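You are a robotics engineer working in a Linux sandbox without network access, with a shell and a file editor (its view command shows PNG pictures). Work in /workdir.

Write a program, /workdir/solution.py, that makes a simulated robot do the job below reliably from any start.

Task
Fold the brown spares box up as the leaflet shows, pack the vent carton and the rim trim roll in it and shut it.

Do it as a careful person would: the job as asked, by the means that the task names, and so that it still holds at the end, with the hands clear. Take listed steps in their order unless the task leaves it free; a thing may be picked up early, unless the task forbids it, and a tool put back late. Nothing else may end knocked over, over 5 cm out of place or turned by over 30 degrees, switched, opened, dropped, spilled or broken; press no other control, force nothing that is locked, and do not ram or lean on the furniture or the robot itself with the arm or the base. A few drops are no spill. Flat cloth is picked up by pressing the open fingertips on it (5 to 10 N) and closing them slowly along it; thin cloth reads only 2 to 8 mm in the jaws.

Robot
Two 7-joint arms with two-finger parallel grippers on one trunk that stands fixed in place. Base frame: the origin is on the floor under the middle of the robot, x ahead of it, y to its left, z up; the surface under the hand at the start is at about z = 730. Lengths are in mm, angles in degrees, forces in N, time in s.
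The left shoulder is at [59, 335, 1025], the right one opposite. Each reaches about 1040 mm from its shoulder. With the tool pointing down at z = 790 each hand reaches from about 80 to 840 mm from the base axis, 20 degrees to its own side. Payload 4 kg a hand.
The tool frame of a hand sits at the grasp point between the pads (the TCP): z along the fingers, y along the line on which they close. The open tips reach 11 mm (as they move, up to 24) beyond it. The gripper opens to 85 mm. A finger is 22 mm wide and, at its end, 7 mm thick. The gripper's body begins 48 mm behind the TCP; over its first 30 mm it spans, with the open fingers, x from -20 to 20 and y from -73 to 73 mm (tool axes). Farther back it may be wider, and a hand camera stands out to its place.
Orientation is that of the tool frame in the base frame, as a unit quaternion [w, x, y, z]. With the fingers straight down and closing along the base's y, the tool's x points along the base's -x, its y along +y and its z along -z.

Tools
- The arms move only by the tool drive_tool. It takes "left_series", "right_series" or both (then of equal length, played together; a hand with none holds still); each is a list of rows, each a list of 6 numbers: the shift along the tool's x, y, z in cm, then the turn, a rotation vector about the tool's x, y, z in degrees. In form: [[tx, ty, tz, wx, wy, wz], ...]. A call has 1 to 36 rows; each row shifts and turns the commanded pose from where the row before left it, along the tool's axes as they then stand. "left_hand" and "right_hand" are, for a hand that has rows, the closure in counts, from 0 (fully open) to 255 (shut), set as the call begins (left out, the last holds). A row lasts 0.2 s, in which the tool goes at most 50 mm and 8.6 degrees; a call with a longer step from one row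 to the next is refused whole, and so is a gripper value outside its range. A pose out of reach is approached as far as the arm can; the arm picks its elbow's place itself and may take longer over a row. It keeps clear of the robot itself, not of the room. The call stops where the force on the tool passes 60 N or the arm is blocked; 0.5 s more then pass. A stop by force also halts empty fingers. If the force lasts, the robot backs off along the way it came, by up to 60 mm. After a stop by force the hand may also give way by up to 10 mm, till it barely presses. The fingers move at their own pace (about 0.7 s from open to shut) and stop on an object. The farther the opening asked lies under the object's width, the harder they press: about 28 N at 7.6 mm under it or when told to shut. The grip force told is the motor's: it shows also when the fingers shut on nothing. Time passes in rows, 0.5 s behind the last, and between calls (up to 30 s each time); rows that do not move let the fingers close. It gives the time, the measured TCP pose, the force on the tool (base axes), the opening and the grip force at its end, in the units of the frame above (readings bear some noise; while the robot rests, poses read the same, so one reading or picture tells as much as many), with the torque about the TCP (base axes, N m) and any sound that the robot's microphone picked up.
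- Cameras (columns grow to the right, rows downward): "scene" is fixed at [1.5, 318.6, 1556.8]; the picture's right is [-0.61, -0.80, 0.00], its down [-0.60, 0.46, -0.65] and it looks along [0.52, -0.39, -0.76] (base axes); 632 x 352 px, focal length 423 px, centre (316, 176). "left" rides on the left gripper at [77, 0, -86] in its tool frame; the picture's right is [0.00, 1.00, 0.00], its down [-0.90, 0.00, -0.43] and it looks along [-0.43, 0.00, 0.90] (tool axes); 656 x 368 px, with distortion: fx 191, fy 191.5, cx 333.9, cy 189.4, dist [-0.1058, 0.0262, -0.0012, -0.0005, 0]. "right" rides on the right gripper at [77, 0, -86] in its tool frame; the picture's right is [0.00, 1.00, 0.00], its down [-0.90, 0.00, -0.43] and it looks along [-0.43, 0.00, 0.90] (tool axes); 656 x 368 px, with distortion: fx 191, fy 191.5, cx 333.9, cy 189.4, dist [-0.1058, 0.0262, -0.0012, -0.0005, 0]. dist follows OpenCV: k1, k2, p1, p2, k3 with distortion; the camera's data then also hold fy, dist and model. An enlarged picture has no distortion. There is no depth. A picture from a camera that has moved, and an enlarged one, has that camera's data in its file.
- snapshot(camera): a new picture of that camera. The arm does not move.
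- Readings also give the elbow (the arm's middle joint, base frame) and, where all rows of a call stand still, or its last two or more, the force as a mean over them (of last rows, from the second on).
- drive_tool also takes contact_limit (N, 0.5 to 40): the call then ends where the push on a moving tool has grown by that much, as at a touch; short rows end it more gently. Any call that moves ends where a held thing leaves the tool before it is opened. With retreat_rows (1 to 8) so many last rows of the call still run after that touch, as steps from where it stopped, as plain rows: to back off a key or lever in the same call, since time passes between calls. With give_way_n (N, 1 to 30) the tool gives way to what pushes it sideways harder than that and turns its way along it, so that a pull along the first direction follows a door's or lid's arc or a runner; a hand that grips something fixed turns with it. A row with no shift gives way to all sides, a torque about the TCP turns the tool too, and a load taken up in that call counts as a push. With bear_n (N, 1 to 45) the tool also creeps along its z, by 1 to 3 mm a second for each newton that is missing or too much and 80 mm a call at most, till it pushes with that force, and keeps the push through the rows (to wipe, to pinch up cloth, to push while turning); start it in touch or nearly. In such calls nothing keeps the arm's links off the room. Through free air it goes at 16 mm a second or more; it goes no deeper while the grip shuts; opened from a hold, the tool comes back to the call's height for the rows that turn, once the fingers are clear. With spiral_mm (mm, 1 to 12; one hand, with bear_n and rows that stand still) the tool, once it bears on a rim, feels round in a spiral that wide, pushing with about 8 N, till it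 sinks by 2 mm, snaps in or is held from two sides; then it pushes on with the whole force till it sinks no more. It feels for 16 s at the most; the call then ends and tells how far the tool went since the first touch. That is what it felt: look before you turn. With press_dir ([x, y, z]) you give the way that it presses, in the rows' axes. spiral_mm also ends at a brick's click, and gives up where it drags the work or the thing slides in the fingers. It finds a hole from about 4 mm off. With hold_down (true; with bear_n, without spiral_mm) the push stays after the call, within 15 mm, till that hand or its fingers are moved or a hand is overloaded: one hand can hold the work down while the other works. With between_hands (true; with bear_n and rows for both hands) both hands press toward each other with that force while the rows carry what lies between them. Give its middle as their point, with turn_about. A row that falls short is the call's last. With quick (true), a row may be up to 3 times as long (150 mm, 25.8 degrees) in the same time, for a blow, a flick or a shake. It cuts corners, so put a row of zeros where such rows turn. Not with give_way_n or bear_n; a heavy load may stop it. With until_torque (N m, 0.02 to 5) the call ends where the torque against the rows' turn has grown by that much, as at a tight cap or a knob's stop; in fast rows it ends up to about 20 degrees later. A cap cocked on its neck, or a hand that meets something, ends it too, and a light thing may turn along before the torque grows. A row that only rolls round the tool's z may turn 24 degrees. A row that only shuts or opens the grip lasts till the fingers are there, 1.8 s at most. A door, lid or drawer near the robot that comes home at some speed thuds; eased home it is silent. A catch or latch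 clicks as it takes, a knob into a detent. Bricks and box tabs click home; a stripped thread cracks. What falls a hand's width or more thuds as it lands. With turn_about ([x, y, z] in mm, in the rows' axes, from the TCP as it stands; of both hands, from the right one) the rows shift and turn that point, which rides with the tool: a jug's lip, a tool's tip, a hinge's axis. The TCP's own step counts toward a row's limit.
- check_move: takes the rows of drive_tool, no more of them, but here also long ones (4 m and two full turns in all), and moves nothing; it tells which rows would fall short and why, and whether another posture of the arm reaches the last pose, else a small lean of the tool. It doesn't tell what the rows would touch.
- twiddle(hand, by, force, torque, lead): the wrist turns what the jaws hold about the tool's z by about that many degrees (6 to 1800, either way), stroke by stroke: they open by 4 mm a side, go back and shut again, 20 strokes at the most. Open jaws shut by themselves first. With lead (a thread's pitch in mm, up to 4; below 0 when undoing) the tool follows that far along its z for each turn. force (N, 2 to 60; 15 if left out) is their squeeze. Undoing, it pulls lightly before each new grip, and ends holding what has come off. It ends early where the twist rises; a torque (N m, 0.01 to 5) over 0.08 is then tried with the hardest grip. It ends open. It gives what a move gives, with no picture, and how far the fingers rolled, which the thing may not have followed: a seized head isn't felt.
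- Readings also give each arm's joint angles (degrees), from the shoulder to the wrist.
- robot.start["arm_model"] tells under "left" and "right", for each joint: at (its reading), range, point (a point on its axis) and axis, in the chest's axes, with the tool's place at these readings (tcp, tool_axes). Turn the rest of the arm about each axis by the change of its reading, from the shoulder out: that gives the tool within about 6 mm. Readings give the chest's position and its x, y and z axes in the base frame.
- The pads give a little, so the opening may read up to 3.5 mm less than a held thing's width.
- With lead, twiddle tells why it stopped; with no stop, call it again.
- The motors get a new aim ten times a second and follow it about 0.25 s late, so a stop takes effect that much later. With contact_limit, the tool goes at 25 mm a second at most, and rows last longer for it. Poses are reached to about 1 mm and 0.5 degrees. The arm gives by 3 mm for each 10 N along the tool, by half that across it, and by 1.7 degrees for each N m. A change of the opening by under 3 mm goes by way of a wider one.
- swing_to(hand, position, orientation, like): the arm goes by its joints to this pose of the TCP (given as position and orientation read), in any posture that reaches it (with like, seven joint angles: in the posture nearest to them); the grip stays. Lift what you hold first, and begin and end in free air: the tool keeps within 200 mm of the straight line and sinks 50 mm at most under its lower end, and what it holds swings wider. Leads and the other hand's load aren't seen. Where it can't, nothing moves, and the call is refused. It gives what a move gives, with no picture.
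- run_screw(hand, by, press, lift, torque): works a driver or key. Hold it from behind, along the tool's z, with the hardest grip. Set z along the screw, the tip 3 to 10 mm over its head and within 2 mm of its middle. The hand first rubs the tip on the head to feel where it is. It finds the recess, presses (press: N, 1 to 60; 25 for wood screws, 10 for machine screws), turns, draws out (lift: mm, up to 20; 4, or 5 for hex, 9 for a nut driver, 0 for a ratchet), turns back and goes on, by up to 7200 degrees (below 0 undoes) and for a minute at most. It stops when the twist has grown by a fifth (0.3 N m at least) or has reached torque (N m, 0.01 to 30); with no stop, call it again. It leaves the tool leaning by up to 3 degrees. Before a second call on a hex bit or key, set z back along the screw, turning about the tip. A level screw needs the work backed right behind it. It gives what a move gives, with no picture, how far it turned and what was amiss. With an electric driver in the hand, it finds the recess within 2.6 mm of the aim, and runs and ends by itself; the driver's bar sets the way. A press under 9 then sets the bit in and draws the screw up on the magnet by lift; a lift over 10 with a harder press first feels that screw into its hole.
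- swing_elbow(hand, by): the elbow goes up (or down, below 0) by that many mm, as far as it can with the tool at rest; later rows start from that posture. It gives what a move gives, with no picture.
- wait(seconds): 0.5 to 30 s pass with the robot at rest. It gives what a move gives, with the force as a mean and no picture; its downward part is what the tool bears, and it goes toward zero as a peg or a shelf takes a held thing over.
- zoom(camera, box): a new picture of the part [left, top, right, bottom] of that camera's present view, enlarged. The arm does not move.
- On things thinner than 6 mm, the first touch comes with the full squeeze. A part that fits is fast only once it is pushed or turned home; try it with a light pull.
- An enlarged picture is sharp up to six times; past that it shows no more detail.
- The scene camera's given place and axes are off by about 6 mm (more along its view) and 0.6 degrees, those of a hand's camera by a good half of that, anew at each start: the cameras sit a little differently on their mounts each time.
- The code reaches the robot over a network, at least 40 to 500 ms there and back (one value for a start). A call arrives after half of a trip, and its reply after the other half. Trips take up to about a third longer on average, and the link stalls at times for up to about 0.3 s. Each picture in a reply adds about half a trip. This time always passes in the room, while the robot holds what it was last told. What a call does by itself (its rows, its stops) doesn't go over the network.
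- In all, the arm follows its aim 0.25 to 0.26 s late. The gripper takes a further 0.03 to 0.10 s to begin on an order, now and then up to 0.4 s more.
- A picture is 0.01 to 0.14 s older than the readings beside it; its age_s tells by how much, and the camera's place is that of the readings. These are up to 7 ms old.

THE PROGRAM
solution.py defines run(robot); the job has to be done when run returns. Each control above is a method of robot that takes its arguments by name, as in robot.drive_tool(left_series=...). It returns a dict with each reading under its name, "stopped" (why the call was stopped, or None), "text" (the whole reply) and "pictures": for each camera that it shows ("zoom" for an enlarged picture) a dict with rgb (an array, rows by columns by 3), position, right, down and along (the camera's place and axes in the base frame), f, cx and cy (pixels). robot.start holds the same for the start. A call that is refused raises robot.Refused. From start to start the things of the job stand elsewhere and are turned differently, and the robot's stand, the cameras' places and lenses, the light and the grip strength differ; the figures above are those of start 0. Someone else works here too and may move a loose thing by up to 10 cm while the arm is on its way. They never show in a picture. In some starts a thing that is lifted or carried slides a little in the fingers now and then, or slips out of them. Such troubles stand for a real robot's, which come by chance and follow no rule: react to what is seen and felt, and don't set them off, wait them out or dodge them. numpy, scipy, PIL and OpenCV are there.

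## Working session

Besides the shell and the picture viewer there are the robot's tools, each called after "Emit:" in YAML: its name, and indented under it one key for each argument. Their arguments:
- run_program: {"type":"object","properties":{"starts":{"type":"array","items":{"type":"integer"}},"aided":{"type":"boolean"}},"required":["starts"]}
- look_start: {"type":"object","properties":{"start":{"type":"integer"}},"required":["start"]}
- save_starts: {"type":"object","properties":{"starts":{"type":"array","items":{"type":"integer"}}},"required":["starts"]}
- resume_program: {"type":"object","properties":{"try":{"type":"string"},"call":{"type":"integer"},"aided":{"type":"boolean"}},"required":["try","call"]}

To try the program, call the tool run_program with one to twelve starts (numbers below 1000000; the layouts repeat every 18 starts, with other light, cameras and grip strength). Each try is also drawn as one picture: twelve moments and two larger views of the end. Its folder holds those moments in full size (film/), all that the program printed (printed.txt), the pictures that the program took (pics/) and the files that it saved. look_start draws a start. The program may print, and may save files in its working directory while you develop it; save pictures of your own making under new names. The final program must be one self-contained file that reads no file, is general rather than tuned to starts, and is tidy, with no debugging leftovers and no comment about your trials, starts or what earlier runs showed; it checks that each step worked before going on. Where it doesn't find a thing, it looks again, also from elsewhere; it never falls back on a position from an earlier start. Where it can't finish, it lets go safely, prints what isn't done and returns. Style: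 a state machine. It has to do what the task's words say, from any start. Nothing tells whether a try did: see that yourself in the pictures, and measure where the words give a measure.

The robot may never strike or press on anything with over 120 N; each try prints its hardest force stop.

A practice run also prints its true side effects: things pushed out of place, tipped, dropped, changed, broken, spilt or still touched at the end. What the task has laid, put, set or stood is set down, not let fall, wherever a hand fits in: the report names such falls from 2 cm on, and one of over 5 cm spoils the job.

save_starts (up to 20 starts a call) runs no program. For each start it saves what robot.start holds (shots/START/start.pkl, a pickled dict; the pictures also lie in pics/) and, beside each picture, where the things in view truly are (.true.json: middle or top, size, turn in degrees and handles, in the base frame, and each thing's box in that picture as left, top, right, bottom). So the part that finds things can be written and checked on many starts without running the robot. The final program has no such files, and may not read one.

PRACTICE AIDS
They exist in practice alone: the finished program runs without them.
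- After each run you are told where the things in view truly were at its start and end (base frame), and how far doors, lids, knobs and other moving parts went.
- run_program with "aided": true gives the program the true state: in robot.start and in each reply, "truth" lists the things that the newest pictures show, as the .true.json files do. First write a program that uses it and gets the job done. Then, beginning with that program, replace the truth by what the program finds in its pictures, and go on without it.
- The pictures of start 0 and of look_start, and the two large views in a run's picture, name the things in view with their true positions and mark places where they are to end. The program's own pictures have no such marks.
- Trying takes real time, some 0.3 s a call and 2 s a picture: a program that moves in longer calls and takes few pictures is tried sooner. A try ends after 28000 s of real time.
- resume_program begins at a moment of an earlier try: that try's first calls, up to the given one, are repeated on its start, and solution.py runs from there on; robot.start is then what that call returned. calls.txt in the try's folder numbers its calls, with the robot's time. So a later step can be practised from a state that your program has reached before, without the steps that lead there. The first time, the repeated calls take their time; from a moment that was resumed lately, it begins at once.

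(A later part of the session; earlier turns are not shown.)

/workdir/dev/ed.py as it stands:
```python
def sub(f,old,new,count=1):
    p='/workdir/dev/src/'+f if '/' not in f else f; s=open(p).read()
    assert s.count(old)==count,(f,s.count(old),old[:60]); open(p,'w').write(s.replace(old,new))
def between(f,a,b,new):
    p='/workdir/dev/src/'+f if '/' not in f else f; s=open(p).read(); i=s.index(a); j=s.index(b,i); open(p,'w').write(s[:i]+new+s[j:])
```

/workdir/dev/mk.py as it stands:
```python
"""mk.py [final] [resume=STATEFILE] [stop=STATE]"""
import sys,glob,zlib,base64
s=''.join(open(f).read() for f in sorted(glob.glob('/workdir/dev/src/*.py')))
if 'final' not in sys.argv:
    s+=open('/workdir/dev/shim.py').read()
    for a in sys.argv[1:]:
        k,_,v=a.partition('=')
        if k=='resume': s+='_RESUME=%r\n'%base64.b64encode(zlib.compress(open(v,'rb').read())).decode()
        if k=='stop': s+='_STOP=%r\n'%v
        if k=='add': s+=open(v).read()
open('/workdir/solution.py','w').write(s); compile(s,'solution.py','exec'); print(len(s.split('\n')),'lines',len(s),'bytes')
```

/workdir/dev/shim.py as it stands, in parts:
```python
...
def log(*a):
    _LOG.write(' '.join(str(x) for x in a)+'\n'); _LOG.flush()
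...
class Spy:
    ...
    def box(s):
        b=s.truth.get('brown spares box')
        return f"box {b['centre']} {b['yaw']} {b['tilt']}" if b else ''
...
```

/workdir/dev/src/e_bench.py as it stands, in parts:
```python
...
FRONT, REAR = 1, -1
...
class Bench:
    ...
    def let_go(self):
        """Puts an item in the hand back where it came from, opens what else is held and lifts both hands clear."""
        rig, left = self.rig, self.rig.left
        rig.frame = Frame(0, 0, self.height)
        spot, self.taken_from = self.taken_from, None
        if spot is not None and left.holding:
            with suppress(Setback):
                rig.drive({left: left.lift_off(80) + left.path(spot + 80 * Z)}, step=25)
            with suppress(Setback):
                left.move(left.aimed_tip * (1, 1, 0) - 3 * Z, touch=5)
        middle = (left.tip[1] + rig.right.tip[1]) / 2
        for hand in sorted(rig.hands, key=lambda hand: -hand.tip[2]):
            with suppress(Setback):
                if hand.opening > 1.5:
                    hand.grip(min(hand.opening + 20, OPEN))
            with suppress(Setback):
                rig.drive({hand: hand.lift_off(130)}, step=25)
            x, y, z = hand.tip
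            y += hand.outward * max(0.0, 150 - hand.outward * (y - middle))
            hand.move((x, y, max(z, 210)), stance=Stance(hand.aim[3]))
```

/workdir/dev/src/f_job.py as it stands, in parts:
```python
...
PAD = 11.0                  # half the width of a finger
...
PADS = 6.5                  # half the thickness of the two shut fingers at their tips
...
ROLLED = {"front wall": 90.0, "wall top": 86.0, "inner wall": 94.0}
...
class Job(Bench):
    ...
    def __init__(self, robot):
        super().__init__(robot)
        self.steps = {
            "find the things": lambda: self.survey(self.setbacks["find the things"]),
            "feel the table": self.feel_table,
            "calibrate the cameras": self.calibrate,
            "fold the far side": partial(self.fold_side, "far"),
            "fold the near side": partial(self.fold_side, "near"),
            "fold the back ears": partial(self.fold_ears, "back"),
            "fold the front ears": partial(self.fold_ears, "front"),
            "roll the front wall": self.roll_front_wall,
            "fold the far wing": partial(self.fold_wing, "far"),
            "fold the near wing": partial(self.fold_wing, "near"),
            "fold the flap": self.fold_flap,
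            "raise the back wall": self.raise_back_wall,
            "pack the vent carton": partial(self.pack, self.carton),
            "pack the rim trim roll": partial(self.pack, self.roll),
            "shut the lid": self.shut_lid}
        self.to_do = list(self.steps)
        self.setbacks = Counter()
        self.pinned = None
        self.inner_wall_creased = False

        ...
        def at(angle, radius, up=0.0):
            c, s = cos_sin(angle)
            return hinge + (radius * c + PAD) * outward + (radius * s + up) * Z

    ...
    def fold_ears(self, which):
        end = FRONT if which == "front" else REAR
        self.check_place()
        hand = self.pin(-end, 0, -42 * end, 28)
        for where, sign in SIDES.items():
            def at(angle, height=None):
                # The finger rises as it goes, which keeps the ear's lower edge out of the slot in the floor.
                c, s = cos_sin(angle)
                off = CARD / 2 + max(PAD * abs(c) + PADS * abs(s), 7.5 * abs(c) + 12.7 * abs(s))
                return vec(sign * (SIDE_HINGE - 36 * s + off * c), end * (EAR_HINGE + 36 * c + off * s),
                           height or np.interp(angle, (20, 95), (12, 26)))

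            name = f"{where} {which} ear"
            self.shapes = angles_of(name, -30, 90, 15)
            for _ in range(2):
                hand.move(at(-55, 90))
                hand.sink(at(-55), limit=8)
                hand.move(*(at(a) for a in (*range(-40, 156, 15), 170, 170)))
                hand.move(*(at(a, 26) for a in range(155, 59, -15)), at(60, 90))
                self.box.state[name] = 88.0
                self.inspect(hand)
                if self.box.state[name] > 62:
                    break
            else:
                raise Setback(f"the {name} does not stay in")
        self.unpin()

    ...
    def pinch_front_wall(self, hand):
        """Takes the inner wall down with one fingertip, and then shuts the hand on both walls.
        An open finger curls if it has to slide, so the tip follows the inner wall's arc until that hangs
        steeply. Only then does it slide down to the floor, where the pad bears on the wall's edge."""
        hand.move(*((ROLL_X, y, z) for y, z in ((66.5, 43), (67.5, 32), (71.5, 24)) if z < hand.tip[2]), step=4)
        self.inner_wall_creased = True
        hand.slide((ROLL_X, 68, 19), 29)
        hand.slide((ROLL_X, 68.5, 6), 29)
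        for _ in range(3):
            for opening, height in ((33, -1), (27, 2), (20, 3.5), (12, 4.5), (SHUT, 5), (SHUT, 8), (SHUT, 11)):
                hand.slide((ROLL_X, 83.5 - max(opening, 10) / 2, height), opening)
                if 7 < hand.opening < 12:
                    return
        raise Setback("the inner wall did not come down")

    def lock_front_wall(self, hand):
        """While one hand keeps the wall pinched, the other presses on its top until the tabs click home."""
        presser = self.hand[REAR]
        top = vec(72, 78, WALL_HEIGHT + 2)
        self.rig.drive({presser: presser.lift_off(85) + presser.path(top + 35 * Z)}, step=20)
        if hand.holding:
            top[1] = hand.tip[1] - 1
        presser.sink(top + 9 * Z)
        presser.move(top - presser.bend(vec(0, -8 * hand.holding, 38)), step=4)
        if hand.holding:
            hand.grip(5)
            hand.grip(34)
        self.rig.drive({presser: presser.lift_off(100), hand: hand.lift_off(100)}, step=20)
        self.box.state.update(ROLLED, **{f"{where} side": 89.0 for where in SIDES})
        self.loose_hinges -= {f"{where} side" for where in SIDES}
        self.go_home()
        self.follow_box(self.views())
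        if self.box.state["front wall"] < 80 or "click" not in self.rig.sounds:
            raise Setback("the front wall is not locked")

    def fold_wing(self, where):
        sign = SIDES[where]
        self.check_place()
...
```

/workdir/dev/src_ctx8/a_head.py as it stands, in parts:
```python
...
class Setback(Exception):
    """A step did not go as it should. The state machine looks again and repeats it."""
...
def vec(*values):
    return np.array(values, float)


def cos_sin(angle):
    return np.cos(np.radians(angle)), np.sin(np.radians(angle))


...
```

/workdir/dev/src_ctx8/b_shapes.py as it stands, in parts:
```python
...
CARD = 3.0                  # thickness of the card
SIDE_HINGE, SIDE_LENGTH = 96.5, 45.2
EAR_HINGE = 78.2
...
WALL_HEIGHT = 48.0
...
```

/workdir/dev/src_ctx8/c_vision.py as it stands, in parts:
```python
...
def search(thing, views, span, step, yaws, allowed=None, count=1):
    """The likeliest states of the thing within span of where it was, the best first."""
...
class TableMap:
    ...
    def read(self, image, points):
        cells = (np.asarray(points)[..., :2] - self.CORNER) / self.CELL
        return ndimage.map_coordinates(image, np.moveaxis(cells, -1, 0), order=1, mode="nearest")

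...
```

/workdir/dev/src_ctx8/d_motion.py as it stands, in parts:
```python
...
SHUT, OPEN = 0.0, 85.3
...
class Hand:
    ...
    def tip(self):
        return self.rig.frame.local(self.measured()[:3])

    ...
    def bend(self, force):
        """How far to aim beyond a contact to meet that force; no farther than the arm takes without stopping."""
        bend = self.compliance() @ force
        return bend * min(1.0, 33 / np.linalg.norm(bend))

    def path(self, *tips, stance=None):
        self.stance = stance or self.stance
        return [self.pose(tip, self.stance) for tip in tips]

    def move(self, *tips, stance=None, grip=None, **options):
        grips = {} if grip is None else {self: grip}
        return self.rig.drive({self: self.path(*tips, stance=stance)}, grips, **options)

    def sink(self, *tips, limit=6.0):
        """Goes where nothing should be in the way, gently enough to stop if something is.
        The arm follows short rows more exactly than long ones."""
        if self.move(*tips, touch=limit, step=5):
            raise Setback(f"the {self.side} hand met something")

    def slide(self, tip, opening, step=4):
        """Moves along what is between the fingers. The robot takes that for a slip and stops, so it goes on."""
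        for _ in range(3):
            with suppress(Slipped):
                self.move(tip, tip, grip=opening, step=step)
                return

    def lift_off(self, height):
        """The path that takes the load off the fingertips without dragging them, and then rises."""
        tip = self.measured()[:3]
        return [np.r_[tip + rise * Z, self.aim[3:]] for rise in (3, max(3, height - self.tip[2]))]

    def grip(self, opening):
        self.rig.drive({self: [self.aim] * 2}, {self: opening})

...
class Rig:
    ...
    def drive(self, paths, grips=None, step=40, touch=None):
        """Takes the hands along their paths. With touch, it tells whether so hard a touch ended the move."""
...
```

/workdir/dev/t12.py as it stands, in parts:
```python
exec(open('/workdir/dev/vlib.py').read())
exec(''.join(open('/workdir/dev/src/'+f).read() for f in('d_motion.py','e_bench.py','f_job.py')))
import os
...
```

View /workdir/runs/058_start57/film.png

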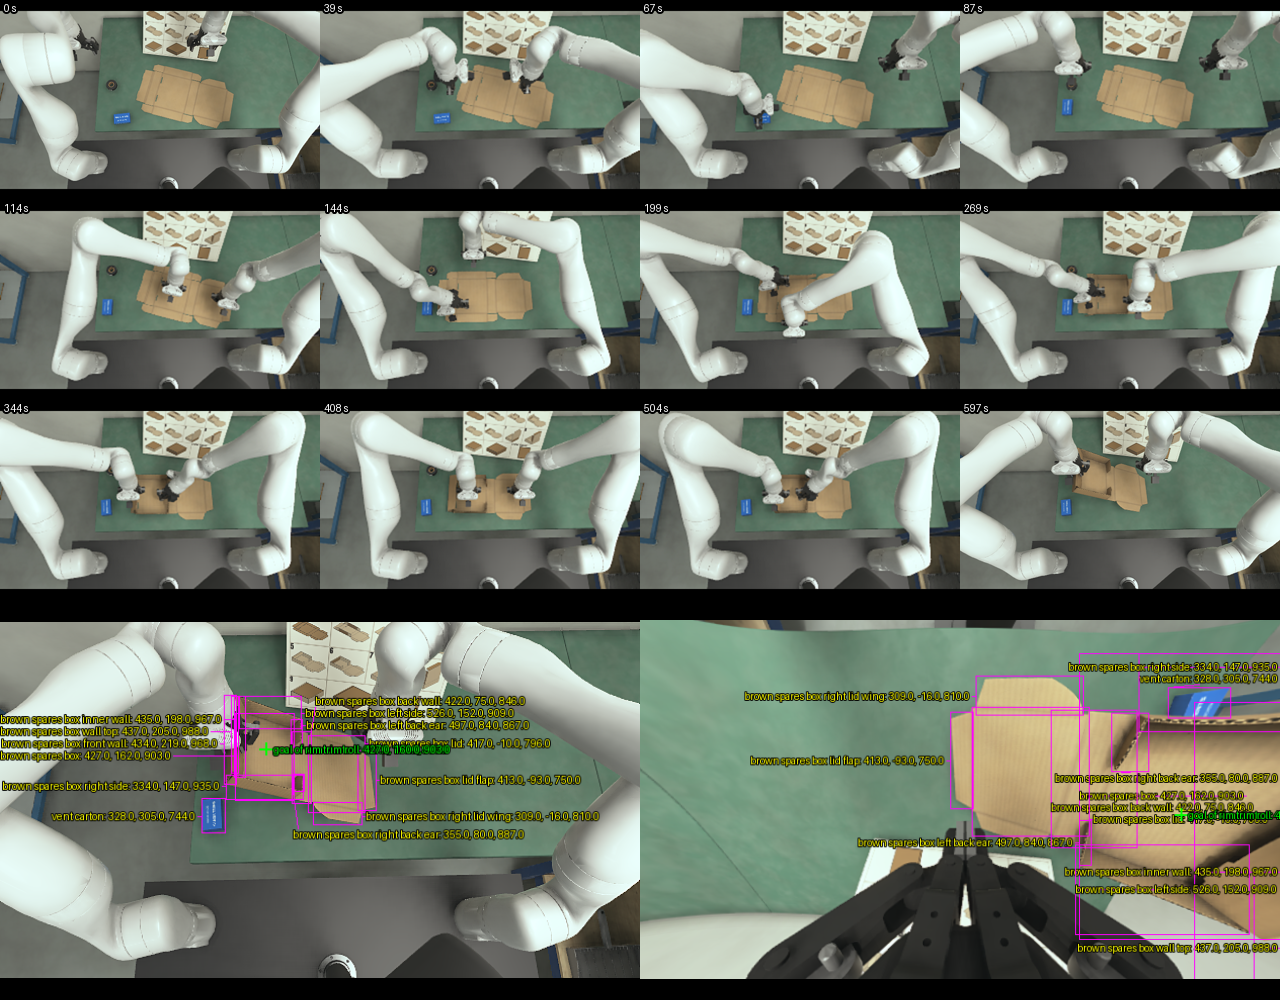

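```bash
cd /workdir; awk '/== \[285\]/{f=1} f' runs/058_start57/log.txt | grep -v -e ITEM -e go_home | sed -E 's/ +/ /g; s/\[ /[/g; s/ \]/]/g; s/ t=([0-9]+)\/[0-9]+//; s/ (NS|FS|NFE|FFE|NBE|FBE|fs|ns|ffe|fbe|nfe|nbe|FWg|NW|BW|FL|LID)=-?[0-9]+\??//g; s/ e\[[^]]*\]//g; s/_front_wall//' | cut -c1-150 | head -70
```

```text
== [285] roll the front wall | FW=52 WT=37 IW=71 box [395.0, 76.0, 731.0] 179.0 0 | est (391.9,80.7,729.8) -0.8 fw=50 wt=59 iw=30
 [290] LOOK q=0.97 est (393.3,76.1,729.8) -0.6 fw=49 wt=55 iw=26 | box [395.0, 76.0, 731.0] 179.0 0 FW=52 WT=37 IW=71
 [291] pin r [-20.2 -45. 72.8] F[0.2 -0.9 -0.7] w0.1 l [20.5 184.6 210.] F[0.5 0.6 -0.6] w0.0 FW=52 WT=37 IW=71
 [292] hold_down r [-20.4 -44.9 11.4] F[-0.2 0.5 0.5] w0.1 FW=52 WT=37 IW=71
 [293] hold_down r [-20.4 -44.3 3.9] F[-2. -3.9 31.3] w0.1 FW=52 WT=37 IW=71
 [294] LOOK q=0.95 est (394.2,76.9,729.8) -0.6 fw=51 wt=58 iw=30 | box [395.0, 77.0, 731.0] 179.0 0 FW=52 WT=37 IW=71
 [295] straddle l [-19.5 120.2 90.5] F[0.9 -0.1 0.5] w42.2 FW=52 WT=37 IW=71
 [296] straddle l [-20.9 62.2 37.2] F[0.4 2.5 -1.] w42.6 FW=89 WT=38 IW=73
 [297] pinch l [-20.2 70.7 24.1] F[1.3 -1.5 1.1] w42.6 FW=85 WT=42 IW=92
 [298] pinch l [-20.6 68.5 19.9] F[-0.9 1.6 2.6] w30.5 FW=88 WT=47 IW=98
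 [299] pinch l [-20.3 68.2 6.9] F[-0. 1.3 1.5] w30.5 FW=89 WT=49 IW=99
 [300] pinch l [-20.3 67.3 1.9] F[0.2 2. 6.5] w34.4 FW=87 WT=48 IW=96
 [301] pinch l [-20.7 70. 2.8] F[0.2 1. 0.2] w26.9 FW=89 WT=46 IW=108
 [302] pinch l [-20.7 74.4 3.5] F[1.6 3.2 -2.1] w17.8 FW=90 WT=51 IW=117
 [303] pinch l [-20.7 77.1 5.2] F[1.4 0.3 -0.2] w11.8 FW=90 WT=56 IW=120
 [304] lock r [73.2 78. 83.9] F[-0.2 0.8 0.6] w0.1 FW=90 WT=57 IW=119
 [305] lock r [72.6 77.8 59.1] F[-0.2 -0.3 -0.7] w0.1 FW=90 WT=57 IW=119
 [306] lock r [71.7 78.6 50.9] F[-4.1 -3.2 41.] w0.1 FW=90 WT=70 IW=107
 TEXT stopped in row 4 (left hand): the held thing left the tool; the commanded pose is now the measured one
 [307] lock r [73.3 78.4 55.6] F[0.9 0. 0.6] w0.1 l [-24. 75. 23.5] F[-1.8 -1.6 0.2] w12.7 FW=90 WT=62 IW=111
!! SETBACK [307] Slipped stopped in row 4 (left hand): the held thing left the tool; the commanded pose is now the measured one
== [307] recover | FW=90 WT=62 IW=111 box [391.0, 75.0, 737.0] 178.0 3 | est (394.2,76.9,729.8) -0.6 fw=51 wt=58 iw=30
 [308] let_go r [469.2 154.2 129.3] F[0.4 0.6 0.2] w0.1 FW=90 WT=61 IW=111
 [309] let_go r [467.6 3.3 207.2] F[0.1 0.4 0.2] w0.1 FW=90 WT=61 IW=111
 [310] let_go l [371.6 153.2 23.] F[0.1 -0.6 1.4] w33.9 FW=86 WT=50 IW=92
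 [311] let_go l [371.3 154.5 129.8] F[0.3 0.8 -0.6] w33.9 FW=52 WT=38 IW=71
 [312] let_go l [368.2 305. 209.3] F[-1. 0.2 0.2] w33.9 FW=52 WT=38 IW=71
== [312] roll the front wall | FW=52 WT=38 IW=71 box [393.0, 73.0, 732.0] 179.0 0 | est (394.2,76.9,729.8) -0.6 fw=51 wt=58 iw=30
 [317] LOOK q=0.97 est (391.1,72.7,729.8) -0.5 fw=50 wt=51 iw=37 | box [393.0, 73.0, 732.0] 179.0 0 FW=52 WT=38 IW=71
 [318] pin r [-18.6 -45.1 71.8] F[-0.3 0.5 -0.1] w0.1 l [20.1 184.4 210.1] F[-0.4 0.3 0.4] w0.1 FW=52 WT=38 IW=71
 [319] hold_down r [-19.4 -44.7 11.] F[-0.3 -0. 0.4] w0.1 FW=52 WT=38 IW=71
 [320] hold_down r [-20. -44.6 3.8] F[-1.5 -5.2 31.8] w0.1 FW=52 WT=38 IW=71
 [321] LOOK q=0.95 est (391.1,73.0,729.8) -0.5 fw=51 wt=55 iw=41 | box [393.0, 73.0, 731.0] 179.0 0 FW=52 WT=38 IW=71
 [322] straddle l [-19.2 121.3 89.3] F[-0.1 0.3 0.3] w42.7 FW=52 WT=38 IW=71
 [323] straddle l [-20.1 64. 36.4] F[-1.1 1.2 0.4] w42.7 FW=87 WT=40 IW=74
 [324] pinch l [-18.8 70.8 24.5] F[0.2 -2.1 2.4] w43.2 FW=84 WT=43 IW=91
 [325] pinch l [-19.4 69.1 18.6] F[0.5 0.6 1.6] w29.9 FW=88 WT=48 IW=98
 [326] pinch l [-20.3 69.2 5.9] F[-1.7 1.1 1.1] w29.9 FW=88 WT=51 IW=99
 [327] pinch l [-19.5 67.2 0.7] F[-0.1 0.6 6.1] w36.6 FW=87 WT=47 IW=97
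 [328] pinch l [-19.3 69.2 2.4] F[0.1 -2.4 3.1] w28.7 FW=88 WT=46 IW=105
 [329] pinch l [-19.2 73.6 3.3] F[0.2 -1.3 -0.1] w19.2 FW=90 WT=50 IW=115
 TEXT stopped in row 3 (left hand): the held thing left the tool; the commanded pose is now the measured one
 [330] pinch l [-19.8 77.3 4.8] F[0.2 0. -1.6] w13.4 FW=90 WT=57 IW=117
 [331] pinch l [-19.5 78.9 4.9] F[0.2 1.6 0.4] w11.9 FW=90 WT=56 IW=119
 [332] lock r [71.1 79.9 83.9] F[-1.1 -0.9 0.] w0.1 FW=90 WT=57 IW=119
 [333] lock r [71.7 79.1 57.8] F[0.4 0.3 -0.5] w0.1 FW=90 WT=58 IW=119
 TEXT stopped in row 7 (left hand): the held thing left the tool; the commanded pose is now the measured one
 [334] lock r [71. 79.7 52.4] F[-0.6 -0.4 3.2] w0.1 FW=90 WT=65 IW=110
!! SETBACK [334] Slipped stopped in row 7 (left hand): the held thing left the tool; the commanded pose is now the measured one
== [334] recover | FW=90 WT=65 IW=110 box [393.0, 73.0, 732.0] 179.0 0 | est (391.1,73.0,729.8) -0.5 fw=51 wt=55 iw=41
 [335] let_go r [462.4 151.7 128.3] F[-0.9 -0.8 -0.3] w0.1 FW=90 WT=65 IW=110
 [336] let_go r [463.1 2.5 209.] F[-0.1 0.2 -1.3] w0.1 FW=90 WT=65 IW=110
 [337] let_go l [372.2 150.6 5.] F[0.3 -0.8 1.1] w34.0 FW=86 WT=50 IW=95
 [338] let_go l [372.5 150.4 130.1] F[0.4 0.6 -1.] w35.6 FW=86 WT=44 IW=98
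 [339] let_go l [371.7 299.4 210.2] F[0.3 -0.8 -0.4] w33.3 FW=86 WT=44 IW=100
== [339] roll the front wall | FW=86 WT=44 IW=100 box [393.0, 239.0, 912.0] 180.0 19 | est (391.1,73.0,729.8) -0.5 fw=51 wt=55 iw=41
 [344] LOOK q=0.20 est (391.1,73.0,729.8) -0.5 fw=51 wt=55 iw=41 | box [432.0, 131.0, 950.0] -180.0 5 FW=90 WT=61 IW=118
!! SETBACK [344] Setback the box is not to be seen
== [344] give up | FW=90 WT=61 IW=118 box [432.0, 131.0, 950.0] -180.0 5 | est (391.1,73.0,729.8) -0.5 fw=51 wt=55 iw=41
 [345] let_go l [410.7 209.6 229.6] F[0.1 0.1 0.] w29.9 FW=85 WT=47 IW=94
 [346] let_go l [410.8 209.1 232.8] F[0.4 0.5 0.4] w29.9 FW=85 WT=47 IW=94
 [347] let_go l [410.7 209.1 232.7] F[-0.1 -0.5 -0.9] w29.9 FW=85 WT=47 IW=94
 [348] let_go r [410.5 -89.7 232.3] F[-0.4 0.5 -0.4] w0.1 FW=85 WT=47 IW=94
 [349] let_go r [410.4 -89.8 232.2] F[-0.5 -0.4 -0.6] w0.1 FW=85 WT=47 IW=94
== END [349] ['roll the front wall', 'fold the far wing', 'fold the near wing', 'fold the flap', 'raise the back wall', 'pack the vent carton', 'pack 
```

```bash
cd /workdir; cat > dev/t14.py <<'E'
import glob,re,sys
num=r'\[\s*([-\d.]+)\s+([-\d.]+)\s+([-\d.]+)\s*\]'
for d in sorted(sum((glob.glob(f'runs/{r}_start*') for r in sys.argv[1:]),[])):
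    try: L=open(d+'/log.txt').read().split('\n')
    except: continue
    out=[];py=None;k=0;click=''
    for i,l in enumerate(L):
        if ' pinch_front_wall ' in l:
            m=re.search(num,l[l.index('pinch'):]); py=float(m[2]); k=0
            if ' raise_front_wall ' in L[i-1] or ' straddle' in L[i-1]: out.append('| '+' '.join(re.findall(r'(?:NS|FS|WT|IW)=\d+',l)))
        if 'heard' in l and 'click' in l: out.append('C'*l.count('click'))
        if ' lock_front_wall ' in l or ' press_' in l:
            ms=re.findall(num,l[l.index('_',20):]); t=list(map(float,ms[0])); F=list(map(float,ms[2])); k+=1
            if k==2: out.append(f'y0 {t[1]-py:.1f} '+' '.join(re.findall(r'WT=\d+',l)))
            if F[2]>15: out.append(f'y {t[1]-py:.1f} z {t[2]} Fy {F[1]} Fz {F[2]} '+' '.join(re.findall(r'WT=\d+',l)))
    print(d[5:],' '.join(out)[:330])
E
python3 dev/t14.py 052 053 054 055 056 058
```

```text
052_start18 | NS=90 FS=90 WT=97 IW=25 y0 -1.0 WT=72 y -1.8 z 47.9 Fy -9.9 Fz 37.6 WT=76 CC
052_start20 | NS=89 FS=89 WT=89 IW=14 | NS=90 FS=90 WT=97 IW=23 y0 -1.7 WT=72 CC y -0.7 z 48.6 Fy -6.0 Fz 36.8 WT=95
052_start21 | NS=89 FS=89 WT=91 IW=35 y0 -2.3 WT=71 CC y -1.2 z 48.8 Fy -11.0 Fz 36.9 WT=81
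052_start23 | NS=90 FS=90 WT=98 IW=24 y0 -1.4 WT=72 CC y -1.8 z 48.4 Fy -10.7 Fz 38.6 WT=84
052_start24 | NS=84 FS=84 WT=30 IW=99 y0 -5.4 WT=59 y -3.3 z 52.0 Fy -8.5 Fz 39.0 WT=61 CC
052_start35 
053_start26 
053_start27 | NS=89 FS=89 WT=85 IW=39 y0 -0.1 WT=71 y 1.8 z 50.2 Fy -7.6 Fz 36.8 WT=77 CC
053_start31 | NS=89 FS=89 WT=90 IW=31 y0 -1.0 WT=71 y -1.9 z 48.9 Fy -11.0 Fz 37.7 WT=80 CC
053_start32 | NS=88 FS=88 WT=76 IW=49 y0 -1.5 WT=72 CC y -1.3 z 47.5 Fy -9.7 Fz 37.1 WT=92
053_start38 | NS=90 FS=90 WT=95 IW=25 y0 -0.5 WT=72 CC y -1.3 z 48.5 Fy -9.7 Fz 38.8 WT=83
053_start39 | NS=89 FS=89 WT=89 IW=38 y0 -2.4 WT=70 CC y -1.4 z 48.4 Fy -13.0 Fz 38.3 WT=82
053_start41 
053_start53 
054_start27 
055_start27 
056_start19 | NS=89 FS=89 WT=91 IW=30 y0 -0.9 WT=71 y -1.1 z 48.7 Fy -8.4 Fz 37.5 WT=79 CC
056_start22 | NS=90 FS=90 WT=93 IW=30 y0 -0.8 WT=72 CC y -2.3 z 46.0 Fy -9.5 Fz 35.9 WT=90
056_start25 | NS=89 FS=89 WT=89 IW=36 y0 -2.9 WT=72 CC y -2.8 z 48.6 Fy -10.5 Fz 37.6 WT=81
056_start27 | NS=89 FS=89 WT=85 IW=40 y0 -1.4 WT=71 CC y -1.7 z 48.5 Fy -12.8 Fz 36.2 WT=81
056_start28 | NS=89 FS=89 WT=87 IW=36 y0 -1.6 WT=71 CC y -2.1 z 48.7 Fy -7.9 Fz 38.1 WT=82
056_start29 | NS=90 FS=90 WT=92 IW=30 y0 -0.8 WT=72 CC y -0.5 z 47.9 Fy -9.8 Fz 36.8 WT=87
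056_start30 | NS=89 FS=89 WT=90 IW=32 y0 -1.7 WT=72 CC y -1.0 z 49.4 Fy -8.6 Fz 41.1 WT=83
056_start33 | NS=90 FS=90 WT=91 IW=31 y0 -0.2 WT=70 CC y -1.0 z 48.7 Fy -9.9 Fz 38.3 WT=81
056_start34 | NS=90 FS=90 WT=94 IW=29 y0 -1.6 WT=71 CC y -1.8 z 48.4 Fy -9.7 Fz 37.3 WT=82
056_start41 | NS=88 FS=88 WT=83 IW=46 y0 -0.8 WT=72 CC y -0.3 z 48.7 Fy -10.8 Fz 38.2 WT=82
056_start42 
056_start53 | NS=90 FS=91 WT=98 IW=22 y0 0.8 WT=70 y 0.1 z 49.3 Fy -11.9 Fz 40.3 WT=73 CC
058_start41 | NS=89 FS=89 WT=87 IW=42 y0 -3.3 WT=71 CC y -1.1 z 49.1 Fy -7.0 Fz 36.3 WT=92
058_start42 | NS=88 FS=88 WT=81 IW=46 y0 0.2 WT=71 y -0.2 z 49.6 Fy -10.5 Fz 37.0 WT=73 CC
058_start54 | NS=90 FS=90 WT=93 IW=27 y0 0.1 WT=71 CC y -0.4 z 48.6 Fy -7.7 Fz 35.0 WT=82
058_start55 | NS=84 FS=84 WT=49 IW=79 | NS=87 FS=87 WT=26 IW=97 y0 -2.4 WT=59 y 1.0 z 51.5 Fy -7.5 Fz 38.9 WT=60 CC
058_start56 | NS=88 FS=88 WT=73 IW=52 y0 -2.0 WT=71 CC y -2.4 z 47.2 Fy -9.7 Fz 35.2 WT=81
058_start57 | NS=86 FS=86 WT=56 IW=74 y0 -0.2 WT=59 y 6.3 z 49.1 Fy -0.1 Fz 36.4 WT=60 | NS=87 FS=87 WT=40 IW=94 y0 0.8 WT=56 y 1.3 z 50.9 Fy -4.3 Fz 41.9 WT=70 | NS=87 FS=87 WT=42 IW=92 y0 0.7 WT=57 y 1.5 z 50.9 Fy -3.2 Fz 41.0 WT=70 | NS=87 FS=87 WT=43 IW=91 y0 0.2 WT=58
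058_start58 | NS=87 FS=87 WT=68 IW=59 y0 -0.6 WT=70 CC y -1.5 z 48.8 Fy -9.8 Fz 38.8 WT=81
058_start59 | NS=85 FS=85 WT=50 IW=80 y0 -0.7 WT=59 y 2.0 z 51.5 Fy -8.3 Fz 43.1 WT=60 CC
058_start60 | NS=84 FS=84 WT=44 IW=86 y0 -1.7 WT=59 y 5.0 z 49.4 Fy -0.8 Fz 35.7 WT=60 | NS=88 FS=87 WT=40 IW=89 y0 -1.8 WT=59 y 2.3 z 51.5 Fy -6.8 Fz 42.1 WT=61 CC
058_start62 | NS=90 FS=90 WT=93 IW=28 y0 -1.3 WT=71 y -1.3 z 49.0 Fy -7.5 Fz 41.0 WT=78 CC
058_start63 | NS=84 FS=84 WT=47 IW=83 y0 -0.5 WT=59 y 4.8 z 49.4 Fy 0.3 Fz 33.0 WT=60 | NS=88 FS=88 WT=40 IW=93 y0 -2.2 WT=60 y 1.0 z 51.3 Fy -7.3 Fz 38.9 WT=61 CC
058_start71 | NS=87 FS=87 WT=71 IW=54 y0 -3.1 WT=71 y -2.6 z 49.2 Fy -5.9 Fz 34.7 WT=77 CC
```

```bash
cd /workdir; python3 - <<'E'
exec(open('/workdir/dev/ed.py').read())
between('f_job.py','''            def at(angle, height=None):''','''            name = f"{where} {which} ear"''','''            def at(angle, height=None):
                # The finger rises on the way, which keeps the ear's lower edge out of the slot in the floor.
                # It ends low, where it does not bend the side outward.
                c, s = cos_sin(angle)
                off = CARD / 2 + max(PAD * abs(c) + PADS * abs(s), 7.5 * abs(c) + 12.7 * abs(s))
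                return vec(sign * (SIDE_HINGE - 36 * s + off * c), end * (EAR_HINGE + 36 * c + off * s),
                           height or np.interp(angle, (20, 95, 110, 145), (12, 26, 26, 9)))

''')
sub('f_job.py','''                hand.move(*(at(a, 26) for a in range(155, 59, -15)), at(60, 90))''','''                hand.move(*(at(a) for a in range(155, 94, -15)), at(80, 28), at(60, 28), at(60, 90))''')
sub('f_job.py','if 7 < hand.opening < 12:','if 7 < hand.opening < 11:')
between('f_job.py','''        presser = self.hand[REAR]
        top = vec(72''','''        self.box.state.update(ROLLED,''','''        presser = self.hand[REAR]
        top = vec(72, hand.tip[1] - 2.5 if hand.holding else 78, WALL_HEIGHT + 2)
        self.rig.drive({presser: presser.lift_off(85) + presser.path(top + 35 * Z)}, step=20)
        for _ in range(4):
            presser.sink(top + 9 * Z)
            with suppress(Slipped):
                presser.move(top - presser.bend(vec(0, -6 * hand.holding, 38)), step=4)
                miss = presser.tip[1] - top[1] - 2
                top[1] -= np.clip(miss, -1.5, 1.5)
                if abs(miss) < 4:
                    if hand.holding:
                        hand.grip(5)
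                        hand.grip(8)
                    break
            self.rig.drive({presser: presser.lift_off(top[2] + 9)}, step=5)
        if hand.opening > 1.5:
            # A wall that has not locked springs open, and would wedge itself between narrow jaws.
            hand.slide(hand.aimed_tip, 60)
        self.rig.drive({presser: presser.lift_off(100), hand: hand.lift_off(100)}, step=20)
''')
sub('e_bench.py','hand.grip(min(hand.opening + 20, OPEN))','hand.grip(min(hand.opening + 45, OPEN))')
E
python3 dev/mk.py resume=runs/058_start57/state_185.pkl stop="fold the far wing"; grep -n '== .*roll the front' runs/058_start{60,63,55}/log.txt | cut -c1-90; ls runs/058_start57/*.pkl
```

```text
1742 lines 432178 bytes
runs/058_start60/log.txt:188:== [185] t=383/452 roll the front wall | NS=78 FS=78 NFE=87 F
runs/058_start60/log.txt:231:== [228] t=468/564 roll the front wall | NS=88 FS=87? NFE=87 
runs/058_start60/log.txt:258:== [256] t=505/624 roll the front wall | NS=88 FS=87? NFE=87 
runs/058_start63/log.txt:136:== [144] t=250/291 roll the front wall | NS=78 FS=80 NFE=87 F
runs/058_start63/log.txt:179:== [187] t=325/393 roll the front wall | NS=88 FS=88? NFE=87 
runs/058_start63/log.txt:227:== [237] t=388/488 roll the front wall | NS=88 FS=88? NFE=87 
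runs/058_start55/log.txt:138:== [147] t=277/320 roll the front wall | NS=80 FS=79 NFE=88 F
runs/058_start55/log.txt:190:== [196] t=360/430 roll the front wall | NS=87 FS=87 NFE=86 F
runs/058_start57/state_119.pkl
runs/058_start57/state_141.pkl
runs/058_start57/state_15.pkl
runs/058_start57/state_163.pkl
runs/058_start57/state_185.pkl
runs/058_start57/state_228.pkl
runs/058_start57/state_259.pkl
runs/058_start57/state_27.pkl
runs/058_start57/state_285.pkl
runs/058_start57/state_312.pkl
runs/058_start57/state_339.pkl
runs/058_start57/state_5.pkl
runs/058_start57/state_98.pkl
```

```bash
cd /workdir; for r in 058_start59 058_start63 058_start42 056_start53 058_start55; do grep -B2 -A2 'heard: click' runs/$r/log.txt | sed -E 's/ +/ /g; s/\[ /[/g; s/ \]/]/g; s/ t=([0-9]+)\/[0-9]+//; s/ (NS|FS|NFE|FFE|NBE|FBE|fs|ns|ffe|fbe|nfe|nbe|FWg|NW|BW|FL|LID)=-?[0-9]+\??//g; s/ e\[[^]]*\]//g; s/_front_wall//' | cut -c1-130; echo; done
```

```text
 [235] lock r [71. 80.8 51.5] F[-3. -8.3 43.1] w0.2 FW=90 WT=60 IW=119
 [236] lock l [-20.2 78.4 3.3] F[2.3 1.5 -1.5] w9.1 FW=90 WT=62 IW=117
 TEXT heard: click, click
 [237] lock l [-20.5 78.3 3.7] F[0.6 -0.2 0.1] w34.7 FW=89 WT=87 IW=92
 [238] lock r [71.6 83.7 97.5] F[0.5 -0.1 0.4] w0.2 l [-20.4 78.5 100.6] F[0.5 -0.4 0.6] w34.7 FW=89 WT=88 IW=91

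 [258] lock l [71. 80.2 51.3] F[-2.8 -7.3 38.9] w0.1 FW=90 WT=61 IW=118
 [259] lock r [-19.8 78.2 4.3] F[2.4 1.7 -1.8] w9.2 FW=90 WT=62 IW=118
 TEXT heard: click, click
 [260] lock r [-20. 78.4 4.] F[-0.3 0.2 -0.5] w34.4 FW=89 WT=85 IW=94
 [261] lock l [70.9 80.8 99.7] F[-0.3 0.4 0.3] w0.1 r [-18.7 79.1 100.2] F[0.6 0.1 0.3] w34.4 FW=89 WT=85 IW=94

 [214] lock l [72.4 79.1 58.4] F[-1.1 0.8 0.1] w0.1 FW=90 WT=71 IW=109
 [215] lock l [71.8 78.7 49.6] F[-3.3 -10.5 37.] w0.1 FW=90 WT=73 IW=108
 TEXT heard: click, click
 [216] lock r [-19.1 78.6 4.2] F[0.8 2.3 -1.2] w9.4 FW=90 WT=82 IW=99
 [217] lock r [-19.2 78.5 4.2] F[-0.8 0.2 -1.] w34.6 FW=89 WT=95 IW=84

 [216] lock l [72.4 79.9 55.8] F[-0.6 -0.4 -0.5] w0.0 FW=90 WT=70 IW=110
 [217] lock l [72.1 79.2 49.3] F[-3.9 -11.9 40.3] w0.0 FW=90 WT=73 IW=107
 TEXT heard: click, click
 [218] lock r [-20.8 79.5 4.3] F[0.9 1.5 -0.6] w9.6 FW=90 WT=86 IW=95
 [219] lock r [-20.1 80.1 4.5] F[-0.4 0.6 2.2] w34.6 FW=89 WT=95 IW=85

 [218] lock r [72. 81.3 51.5] F[-4.1 -7.5 38.9] w0.0 FW=90 WT=60 IW=119
 [219] lock l [-20.4 79.9 3.1] F[1.6 0.6 -1.8] w9.0 FW=90 WT=62 IW=118
 TEXT heard: click, click
 [220] lock l [-20.9 79.8 3.4] F[-0.5 -0.8 -0.2] w33.9 FW=89 WT=89 IW=91
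 [221] lock r [72.3 83.5 99.4] F[-1. 0.3 0.1] w0.0 l [-20.4 80.8 99.5] F[0.1 -0.2 0.4] w33.9 FW=89 WT=88 IW=91
```

```bash
cd /workdir; python3 - <<'E'
exec(open('/workdir/dev/ed.py').read())
between('f_job.py','''        presser = self.hand[REAR]
        top = vec(72''','''        self.box.state.update(ROLLED,''','''        presser = self.hand[REAR]
        ridge = hand.tip[1] - 1.2 if hand.holding else 78
        top = vec(72, ridge - 1, WALL_HEIGHT + 2)
        self.rig.drive({presser: presser.lift_off(85) + presser.path(top + 35 * Z)}, step=20)
        for _ in range(4):
            presser.sink(top + 9 * Z)
            with suppress(Slipped):
                presser.move(top - presser.bend(vec(0, -6 * hand.holding, 38)), step=4)
                if abs(presser.tip[1] - ridge) < 5:
                    # The tabs drop as the pinch eases. A wall that has not locked needs room to spring open.
                    for opening in (5, 60) if hand.holding else ():
                        hand.grip(opening)
                    break
                top[1] -= 1.5 * np.sign(presser.tip[1] - ridge)
            self.rig.drive({presser: presser.lift_off(top[2] + 9)}, step=5)
        else:
            raise Setback("the finger does not stay on the front wall's top")
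        self.rig.drive({presser: presser.lift_off(100), hand: hand.lift_off(100)}, step=20)
''')
E
python3 dev/mk.py resume=runs/058_start57/state_185.pkl stop="fold the far wing"
```

```text
1741 lines 432213 bytes
```

Emit:
resume_program:
  try: "058_start57"
  call: 185
  aided: true

```text
start 57: the program ran to its end; ended at 391 s after 45 calls; force stops 0; side effects: none; picture: runs/059_start57/film.png
truly, at the start (base frame, mm): brown spares box middle [407.0, -40.0, 731.0], turned 164.0 degrees; vent carton middle [268.0, 222.0, 744.0], turned -85.0 degrees; brown spares box inside top [406.0, -41.0, 733.0], turned 164.0 degrees; rim trim roll middle [452.0, 286.0, 740.0], turned -134.0 degrees; brown spares box left back ear middle [492.0, -172.0, 731.0], turned to 0.0 degrees (shut 90.0, open 0.0); spares box leaflet middle [709.0, -102.0, 863.0], turned -99.0 degrees; brown spares box left side middle [521.0, -73.0, 731.0], turned to 0.0 degrees (shut 90.0, open 0.0); brown spares box left lid wing middle [455.0, -268.0, 731.0], turned to 0.0 degrees (shut 90.0, open 0.0); brown spares box back wall middle [378.0, -140.0, 731.0], turned to -0.0 degrees (shut 90.0, open 0.0); brown spares box lid middle [351.0, -235.0, 731.0], turned to 0.0 degrees (shut 90.0, open 0.0); brown spares box left front ear middle [551.0, 30.0, 731.0], turned to -0.0 degrees (shut 90.0, open 0.0); brown spares box front wall middle [436.0, 61.0, 731.0], turned to -0.0 degrees (shut 90.0, open 0.0); brown spares box inner wall middle [450.0, 110.0, 731.0], turned to 0.0 degrees (shut 90.0, open 0.0); brown spares box wall top middle [443.0, 86.0, 731.0], turned to -0.0 degrees (shut 90.0, open 0.0); brown spares box lid flap middle [324.0, -326.0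, 731.0], turned to 0.0 degrees (shut 90.0, open 0.0); brown spares box right back ear middle [264.0, -106.0, 731.0], turned to 0.0 degrees (shut 90.0, open 0.0)
truly, at the end (base frame, mm): brown spares box middle [390.0, 70.0, 732.0], turned 180.0 degrees; vent carton middle [328.0, 307.0, 744.0], turned -173.0 degrees; brown spares box inside top [390.0, 68.0, 733.0], turned 180.0 degrees; rim trim roll middle [538.0, 290.0, 740.0], turned -134.0 degrees; brown spares box wall top middle [390.0, 148.0, 777.0], turned to 89.2 degrees (shut 90.0, open 0.0); brown spares box front wall middle [390.0, 152.0, 754.0], turned to 89.3 degrees (shut 90.0, open 0.0); brown spares box inner wall middle [390.0, 144.0, 755.0], turned to 89.8 degrees (shut 90.0, open 0.0); brown spares box right front ear middle [322.0, 148.0, 754.0], turned to 89.6 degrees (shut 90.0, open 0.0); brown spares box left back ear middle [461.0, -12.0, 754.0], turned to 83.5 degrees (shut 90.0, open 0.0); brown spares box lid middle [389.0, -134.0, 731.0], turned to 0.0 degrees (shut 90.0, open 0.0); brown spares box back wall middle [390.0, -35.0, 732.0], turned to -0.0 degrees (shut 90.0, open 0.0); brown spares box right back ear middle [318.0, -11.0, 754.0], turned to 84.1 degrees (shut 90.0, open 0.0); brown spares box left lid wing middle [499.0, -137.0, 732.0], turned to 0.2 degrees (shut 90.0, open 0.0); brown spares box left side middle [487.0, 69.0, 754.0], turned to 89.2 degrees (shut 90.0, open 0.0); brown spares box lid flap middle [389.0, -228.0, 732.0], turned to 0.2 degrees (shut 90.0, open 0.0); brown spares box right lid wing middle [280.0, -136.0, 732.0], turned to 0.3 degrees (shut 90.0, open 0.0)
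truly, parts that move: brown spares box left back ear turns from 90 (shut) to 0 (open) degrees: 0 at the start, -27.9 to 162.7 on the way, 83.5 at the end; brown spares box left side turns from 90 (shut) to 0 (open) degrees: 0 at the start, 0 to 146.6 on the way, 89.2 at the end; brown spares box left lid wing turns from 90 (shut) to 0 (open) degrees: 0 at the start, 0 to 0.3 on the way, 0.2 at the end; brown spares box back wall turns from 90 (shut) to 0 (open) degrees: -0 at the start, -1.7 to 0.4 on the way, -0 at the end; brown spares box lid turns from 90 (shut) to 0 (open) degrees: 0 at the start, -0.8 to 0 on the way, 0 at the end; brown spares box left front ear turns from 90 (shut) to 0 (open) degrees: -0 at the start, -27.9 to 163 on the way, 89.6 at the end; brown spares box front wall turns from 90 (shut) to 0 (open) degrees: -0 at the start, -0.1 to 92.1 on the way, 89.3 at the end; brown spares box inner wall turns from 90 (shut) to 0 (open) degrees: 0 at the start, 0 to 123.3 on the way, 89.8 at the end
Not done: fold the far wing, fold the near wing, fold the flap, raise the back wall, pack the vent carton, pack the rim trim roll, shut the lid
```

```bash
cd /workdir; cat > dev/fw.sh <<'E'
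#!/bin/bash
awk '/raise_front_wall|straddle/{f=1} f' runs/$1/log.txt | grep -v -e ITEM -e go_home -e let_go -e set_against | sed -E 's/ +/ /g; s/\[ /[/g; s/ \]/]/g; s/ t=([0-9]+)\/[0-9]+//; s/ (NFE|FFE|NBE|FBE|fs|ns|ffe|fbe|nfe|nbe|FWg|NW|BW|FL|LID)=-?[0-9]+\??//g; s/ e\[[^]]*\]//g; s/_front_wall//; s/ w0\.[0-9]//' | cut -c1-120 | tail -n +${2:-4} | head -${3:-40}
E
chmod +x dev/fw.sh; dev/fw.sh 059_start57; python3 dev/t14.py 059
```

```text
 [21] raise l [-20.1 88.2 72.7] F[-0.5 0.7 4.4] NS=79 FS=80 FW=61 WT=34 IW=35
 [22] raise l [-19.7 51. 57.8] F[-1. -1.4 6.9] NS=80 FS=80 FW=90 WT=39 IW=42
 [23] raise l [-19.6 54.3 57.9] F[0.3 -1.1 5.5] NS=80 FS=80 FW=86 WT=42 IW=42
 [24] raise l [-20.2 65.5 55.8] F[0.9 0.7 2.3] w45.6 NS=81 FS=81 FW=92 WT=41 IW=37
 [25] pinch l [-20.1 67.8 27.6] F[-1.2 -2.1 6.3] w47.3 NS=84 FS=84 FW=90 WT=43 IW=85
 TEXT stopped in row 3 (left hand): the held thing left the tool; the commanded pose is now the measured one
 [26] pinch l [-19.5 67.6 21.7] F[-1.7 -0.3 -0.1] w32.8 NS=85 FS=85 FW=89 WT=39 IW=100
 [27] pinch l [-19.2 68.3 21.7] F[1.2 1.3 3.2] w30.4 NS=85 FS=85 FW=89 WT=39 IW=103
 TEXT stopped in row 3 (left hand): the held thing left the tool; the commanded pose is now the measured one
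 [28] pinch l [-18.8 68.2 17.4] F[-0.7 1.2 -0.2] w30.4 NS=86 FS=86 FW=89 WT=39 IW=107
 [29] pinch l [-18.9 67.9 7.4] F[0.4 1.9 3.1] w30.4 NS=86 FS=86 FW=89 WT=37 IW=109
 [30] pinch l [-19.6 66.7 1.9] F[-0.6 2. 8.8] w34.9 NS=86 FS=86 FW=88 WT=34 IW=105
 [31] pinch l [-19.8 68.3 2.2] F[1.1 -2.3 4.2] w29.9 NS=86 FS=86 FW=89 WT=29 IW=116
 [32] pinch l [-19.7 74. 3.1] F[-0.4 -0.2 1.1] w23.2 NS=87 FS=87 FW=90 WT=34 IW=123
 [33] pinch l [-20. 77.5 4.] F[0.4 1. -1.7] w14.0 NS=87 FS=87 FW=90 WT=49 IW=122
 [34] pinch l [-19.8 78.6 4.3] F[-0.2 0.4 -1.] w9.2 NS=88 FS=88 FW=91 WT=58 IW=121
 [35] lock r [72.1 75.7 84.8] F[-0. 0.4 0.3] NS=88 FS=88 FW=91 WT=59 IW=120
 [36] lock r [70.9 76.3 58.9] F[-0.4 -0.1 -1.2] NS=88 FS=88 FW=91 WT=59 IW=120
 [37] lock r [70. 77.1 50.6] F[-3.5 -6.4 39.7] NS=88 FS=88 FW=90 WT=61 IW=118
 [38] lock l [-20.2 78.1 3.3] F[1.7 0. -1.7] w9.2 NS=88 FS=88 FW=90 WT=65 IW=115
 TEXT heard: click, click
 [39] lock l [-20. 78.3 3.1] F[-0.4 -0.1 -0.2] w60.1 NS=89 FS=89 FW=90 WT=91 IW=90
 [40] lock r [69.7 77.5 100.1] F[-0.1 -0.1 0.2] l [-19.8 78.2 100.8] F[0.4 1.1 -0.1] w60.1 NS=89 FS=89 FW=89 WT=89 IW=90
 [45] LOOK q=0.98 est (389.5,69.8,729.8) -0.2 fw=88 wt=86 iw=94 | box [390.0, 70.0, 732.0] 180.0 0 NS=89? FS=89 FW=89 WT
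== [45] fold the far wing | NS=89? FS=89 FW=89 WT=89 IW=90 box [390.0, 70.0, 732.0] 180.0 0 | est (389.5,69.8,729.8) -0.
== END [45] ['fold the far wing', 'fold the near wing', 'fold the flap', 'raise the back wall', 'pack the vent carton', 
059_start57 | NS=84 FS=84 WT=43 IW=85 y0 -2.3 WT=59 y -1.5 z 50.6 Fy -6.4 Fz 39.7 WT=61 CC
```

```bash
cd /workdir; python3 dev/mk.py resume=runs/058_start63/state_144.pkl stop="fold the far wing"
```

```text
1741 lines 401481 bytes
```

Emit:
resume_program:
  try: "058_start63"
  call: 144
  aided: true

```text
start 63: the program ran to its end; ended at 328 s after 44 calls; force stops 0; side effects: none; picture: runs/060_start63/film.png
truly, at the start (base frame, mm): brown spares box middle [417.0, -218.0, 731.0], turned 0.0 degrees; vent carton middle [295.0, 208.0, 744.0], turned -58.0 degrees; brown spares box inside top [417.0, -216.0, 733.0], turned 0.0 degrees; rim trim roll middle [468.0, 261.0, 740.0], turned 7.0 degrees; brown spares box right side middle [536.0, -218.0, 731.0], turned to 0.0 degrees (shut 90.0, open 0.0); brown spares box right front ear middle [536.0, -324.0, 731.0], turned to -0.0 degrees (shut 90.0, open 0.0); brown spares box right back ear middle [535.0, -114.0, 731.0], turned to 0.0 degrees (shut 90.0, open 0.0); brown spares box front wall middle [417.0, -322.0, 731.0], turned to -0.0 degrees (shut 90.0, open 0.0); brown spares box back wall middle [416.0, -114.0, 731.0], turned to -0.0 degrees (shut 90.0, open 0.0); brown spares box wall top middle [417.0, -348.0, 731.0], turned to -0.0 degrees (shut 90.0, open 0.0); brown spares box inner wall middle [418.0, -374.0, 731.0], turned to 0.0 degrees (shut 90.0, open 0.0); brown spares box left side middle [298.0, -219.0, 731.0],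 turned to 0.0 degrees (shut 90.0, open 0.0); brown spares box right lid wing middle [525.0, -11.0, 731.0], turned to 0.0 degrees (shut 90.0, open 0.0); brown spares box lid middle [416.0, -15.0, 731.0], turned to 0.0 degrees (shut 90.0, open 0.0); brown spares box left front ear middle [298.0, -325.0, 731.0], turned to -0.0 degrees (shut 90.0, open 0.0); brown spares box left back ear middle [297.0, -115.0, 731.0], turned to 0.0 degrees (shut 90.0, open 0.0)
truly, at the end (base frame, mm): brown spares box middle [431.0, -153.0, 732.0], turned -2.0 degrees; vent carton middle [295.0, 208.0, 744.0], turned -58.0 degrees; brown spares box inside top [431.0, -152.0, 733.0], turned -2.0 degrees; rim trim roll middle [468.0, 261.0, 740.0], turned 7.0 degrees; brown spares box wall top middle [428.0, -232.0, 776.0], turned to 93.5 degrees (shut 90.0, open 0.0); brown spares box front wall middle [428.0, -235.0, 754.0], turned to 89.4 degrees (shut 90.0, open 0.0); brown spares box inner wall middle [428.0, -228.0, 754.0], turned to 85.6 degrees (shut 90.0, open 0.0); brown spares box left front ear middle [360.0, -230.0, 754.0], turned to 89.6 degrees (shut 90.0, open 0.0); brown spares box lid middle [437.0, 50.0, 731.0], turned to 0.0 degrees (shut 90.0, open 0.0); brown spares box right back ear middle [504.0, -75.0, 754.0], turned to 84.5 degrees (shut 90.0, open 0.0); brown spares box left back ear middle [362.0, -70.0, 754.0], turned to 83.0 degrees (shut 90.0, open 0.0); brown spares box back wall middle [434.0, -49.0, 732.0], turned to -0.0 degrees (shut 90.0, open 0.0); brown spares box right side middle [527.0, -157.0, 754.0], turned to 89.8 degrees (shut 90.0, open 0.0); brown spares box right lid wing middle [546.0, 49.0, 732.0], turned to 0.1 degrees (shut 90.0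, open 0.0); brown spares box lid flap middle [440.0, 144.0, 732.0], turned to 0.2 degrees (shut 90.0, open 0.0); brown spares box left lid wing middle [328.0, 56.0, 732.0], turned to 0.2 degrees (shut 90.0, open 0.0)
truly, parts that move: brown spares box right side turns from 90 (shut) to 0 (open) degrees: 0 at the start, 0 to 146.3 on the way, 89.8 at the end; brown spares box right front ear turns from 90 (shut) to 0 (open) degrees: -0 at the start, -27.9 to 164.6 on the way, 89.6 at the end; brown spares box right back ear turns from 90 (shut) to 0 (open) degrees: 0 at the start, -27.9 to 163.1 on the way, 84.5 at the end; brown spares box front wall turns from 90 (shut) to 0 (open) degrees: -0 at the start, -0.1 to 91.3 on the way, 89.4 at the end; brown spares box back wall turns from 90 (shut) to 0 (open) degrees: -0 at the start, -1.9 to 0.6 on the way, -0 at the end; brown spares box wall top turns from 90 (shut) to 0 (open) degrees: -0 at the start, -0 to 98 on the way, 93.5 at the end; brown spares box inner wall turns from 90 (shut) to 0 (open) degrees: 0 at the start, 0 to 109.5 on the way, 85.6 at the end; brown spares box left side turns from 90 (shut) to 0 (open) degrees: 0 at the start, 0 to 146.2 on the way, 89.8 at the end
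Not done: fold the far wing, fold the near wing, fold the flap, raise the back wall, pack the vent carton, pack the rim trim roll, shut the lid
```

```bash
cd /workdir; python3 dev/mk.py resume=runs/058_start57/state_285.pkl stop="fold the far wing"
```

```text
1741 lines 432573 bytes
```

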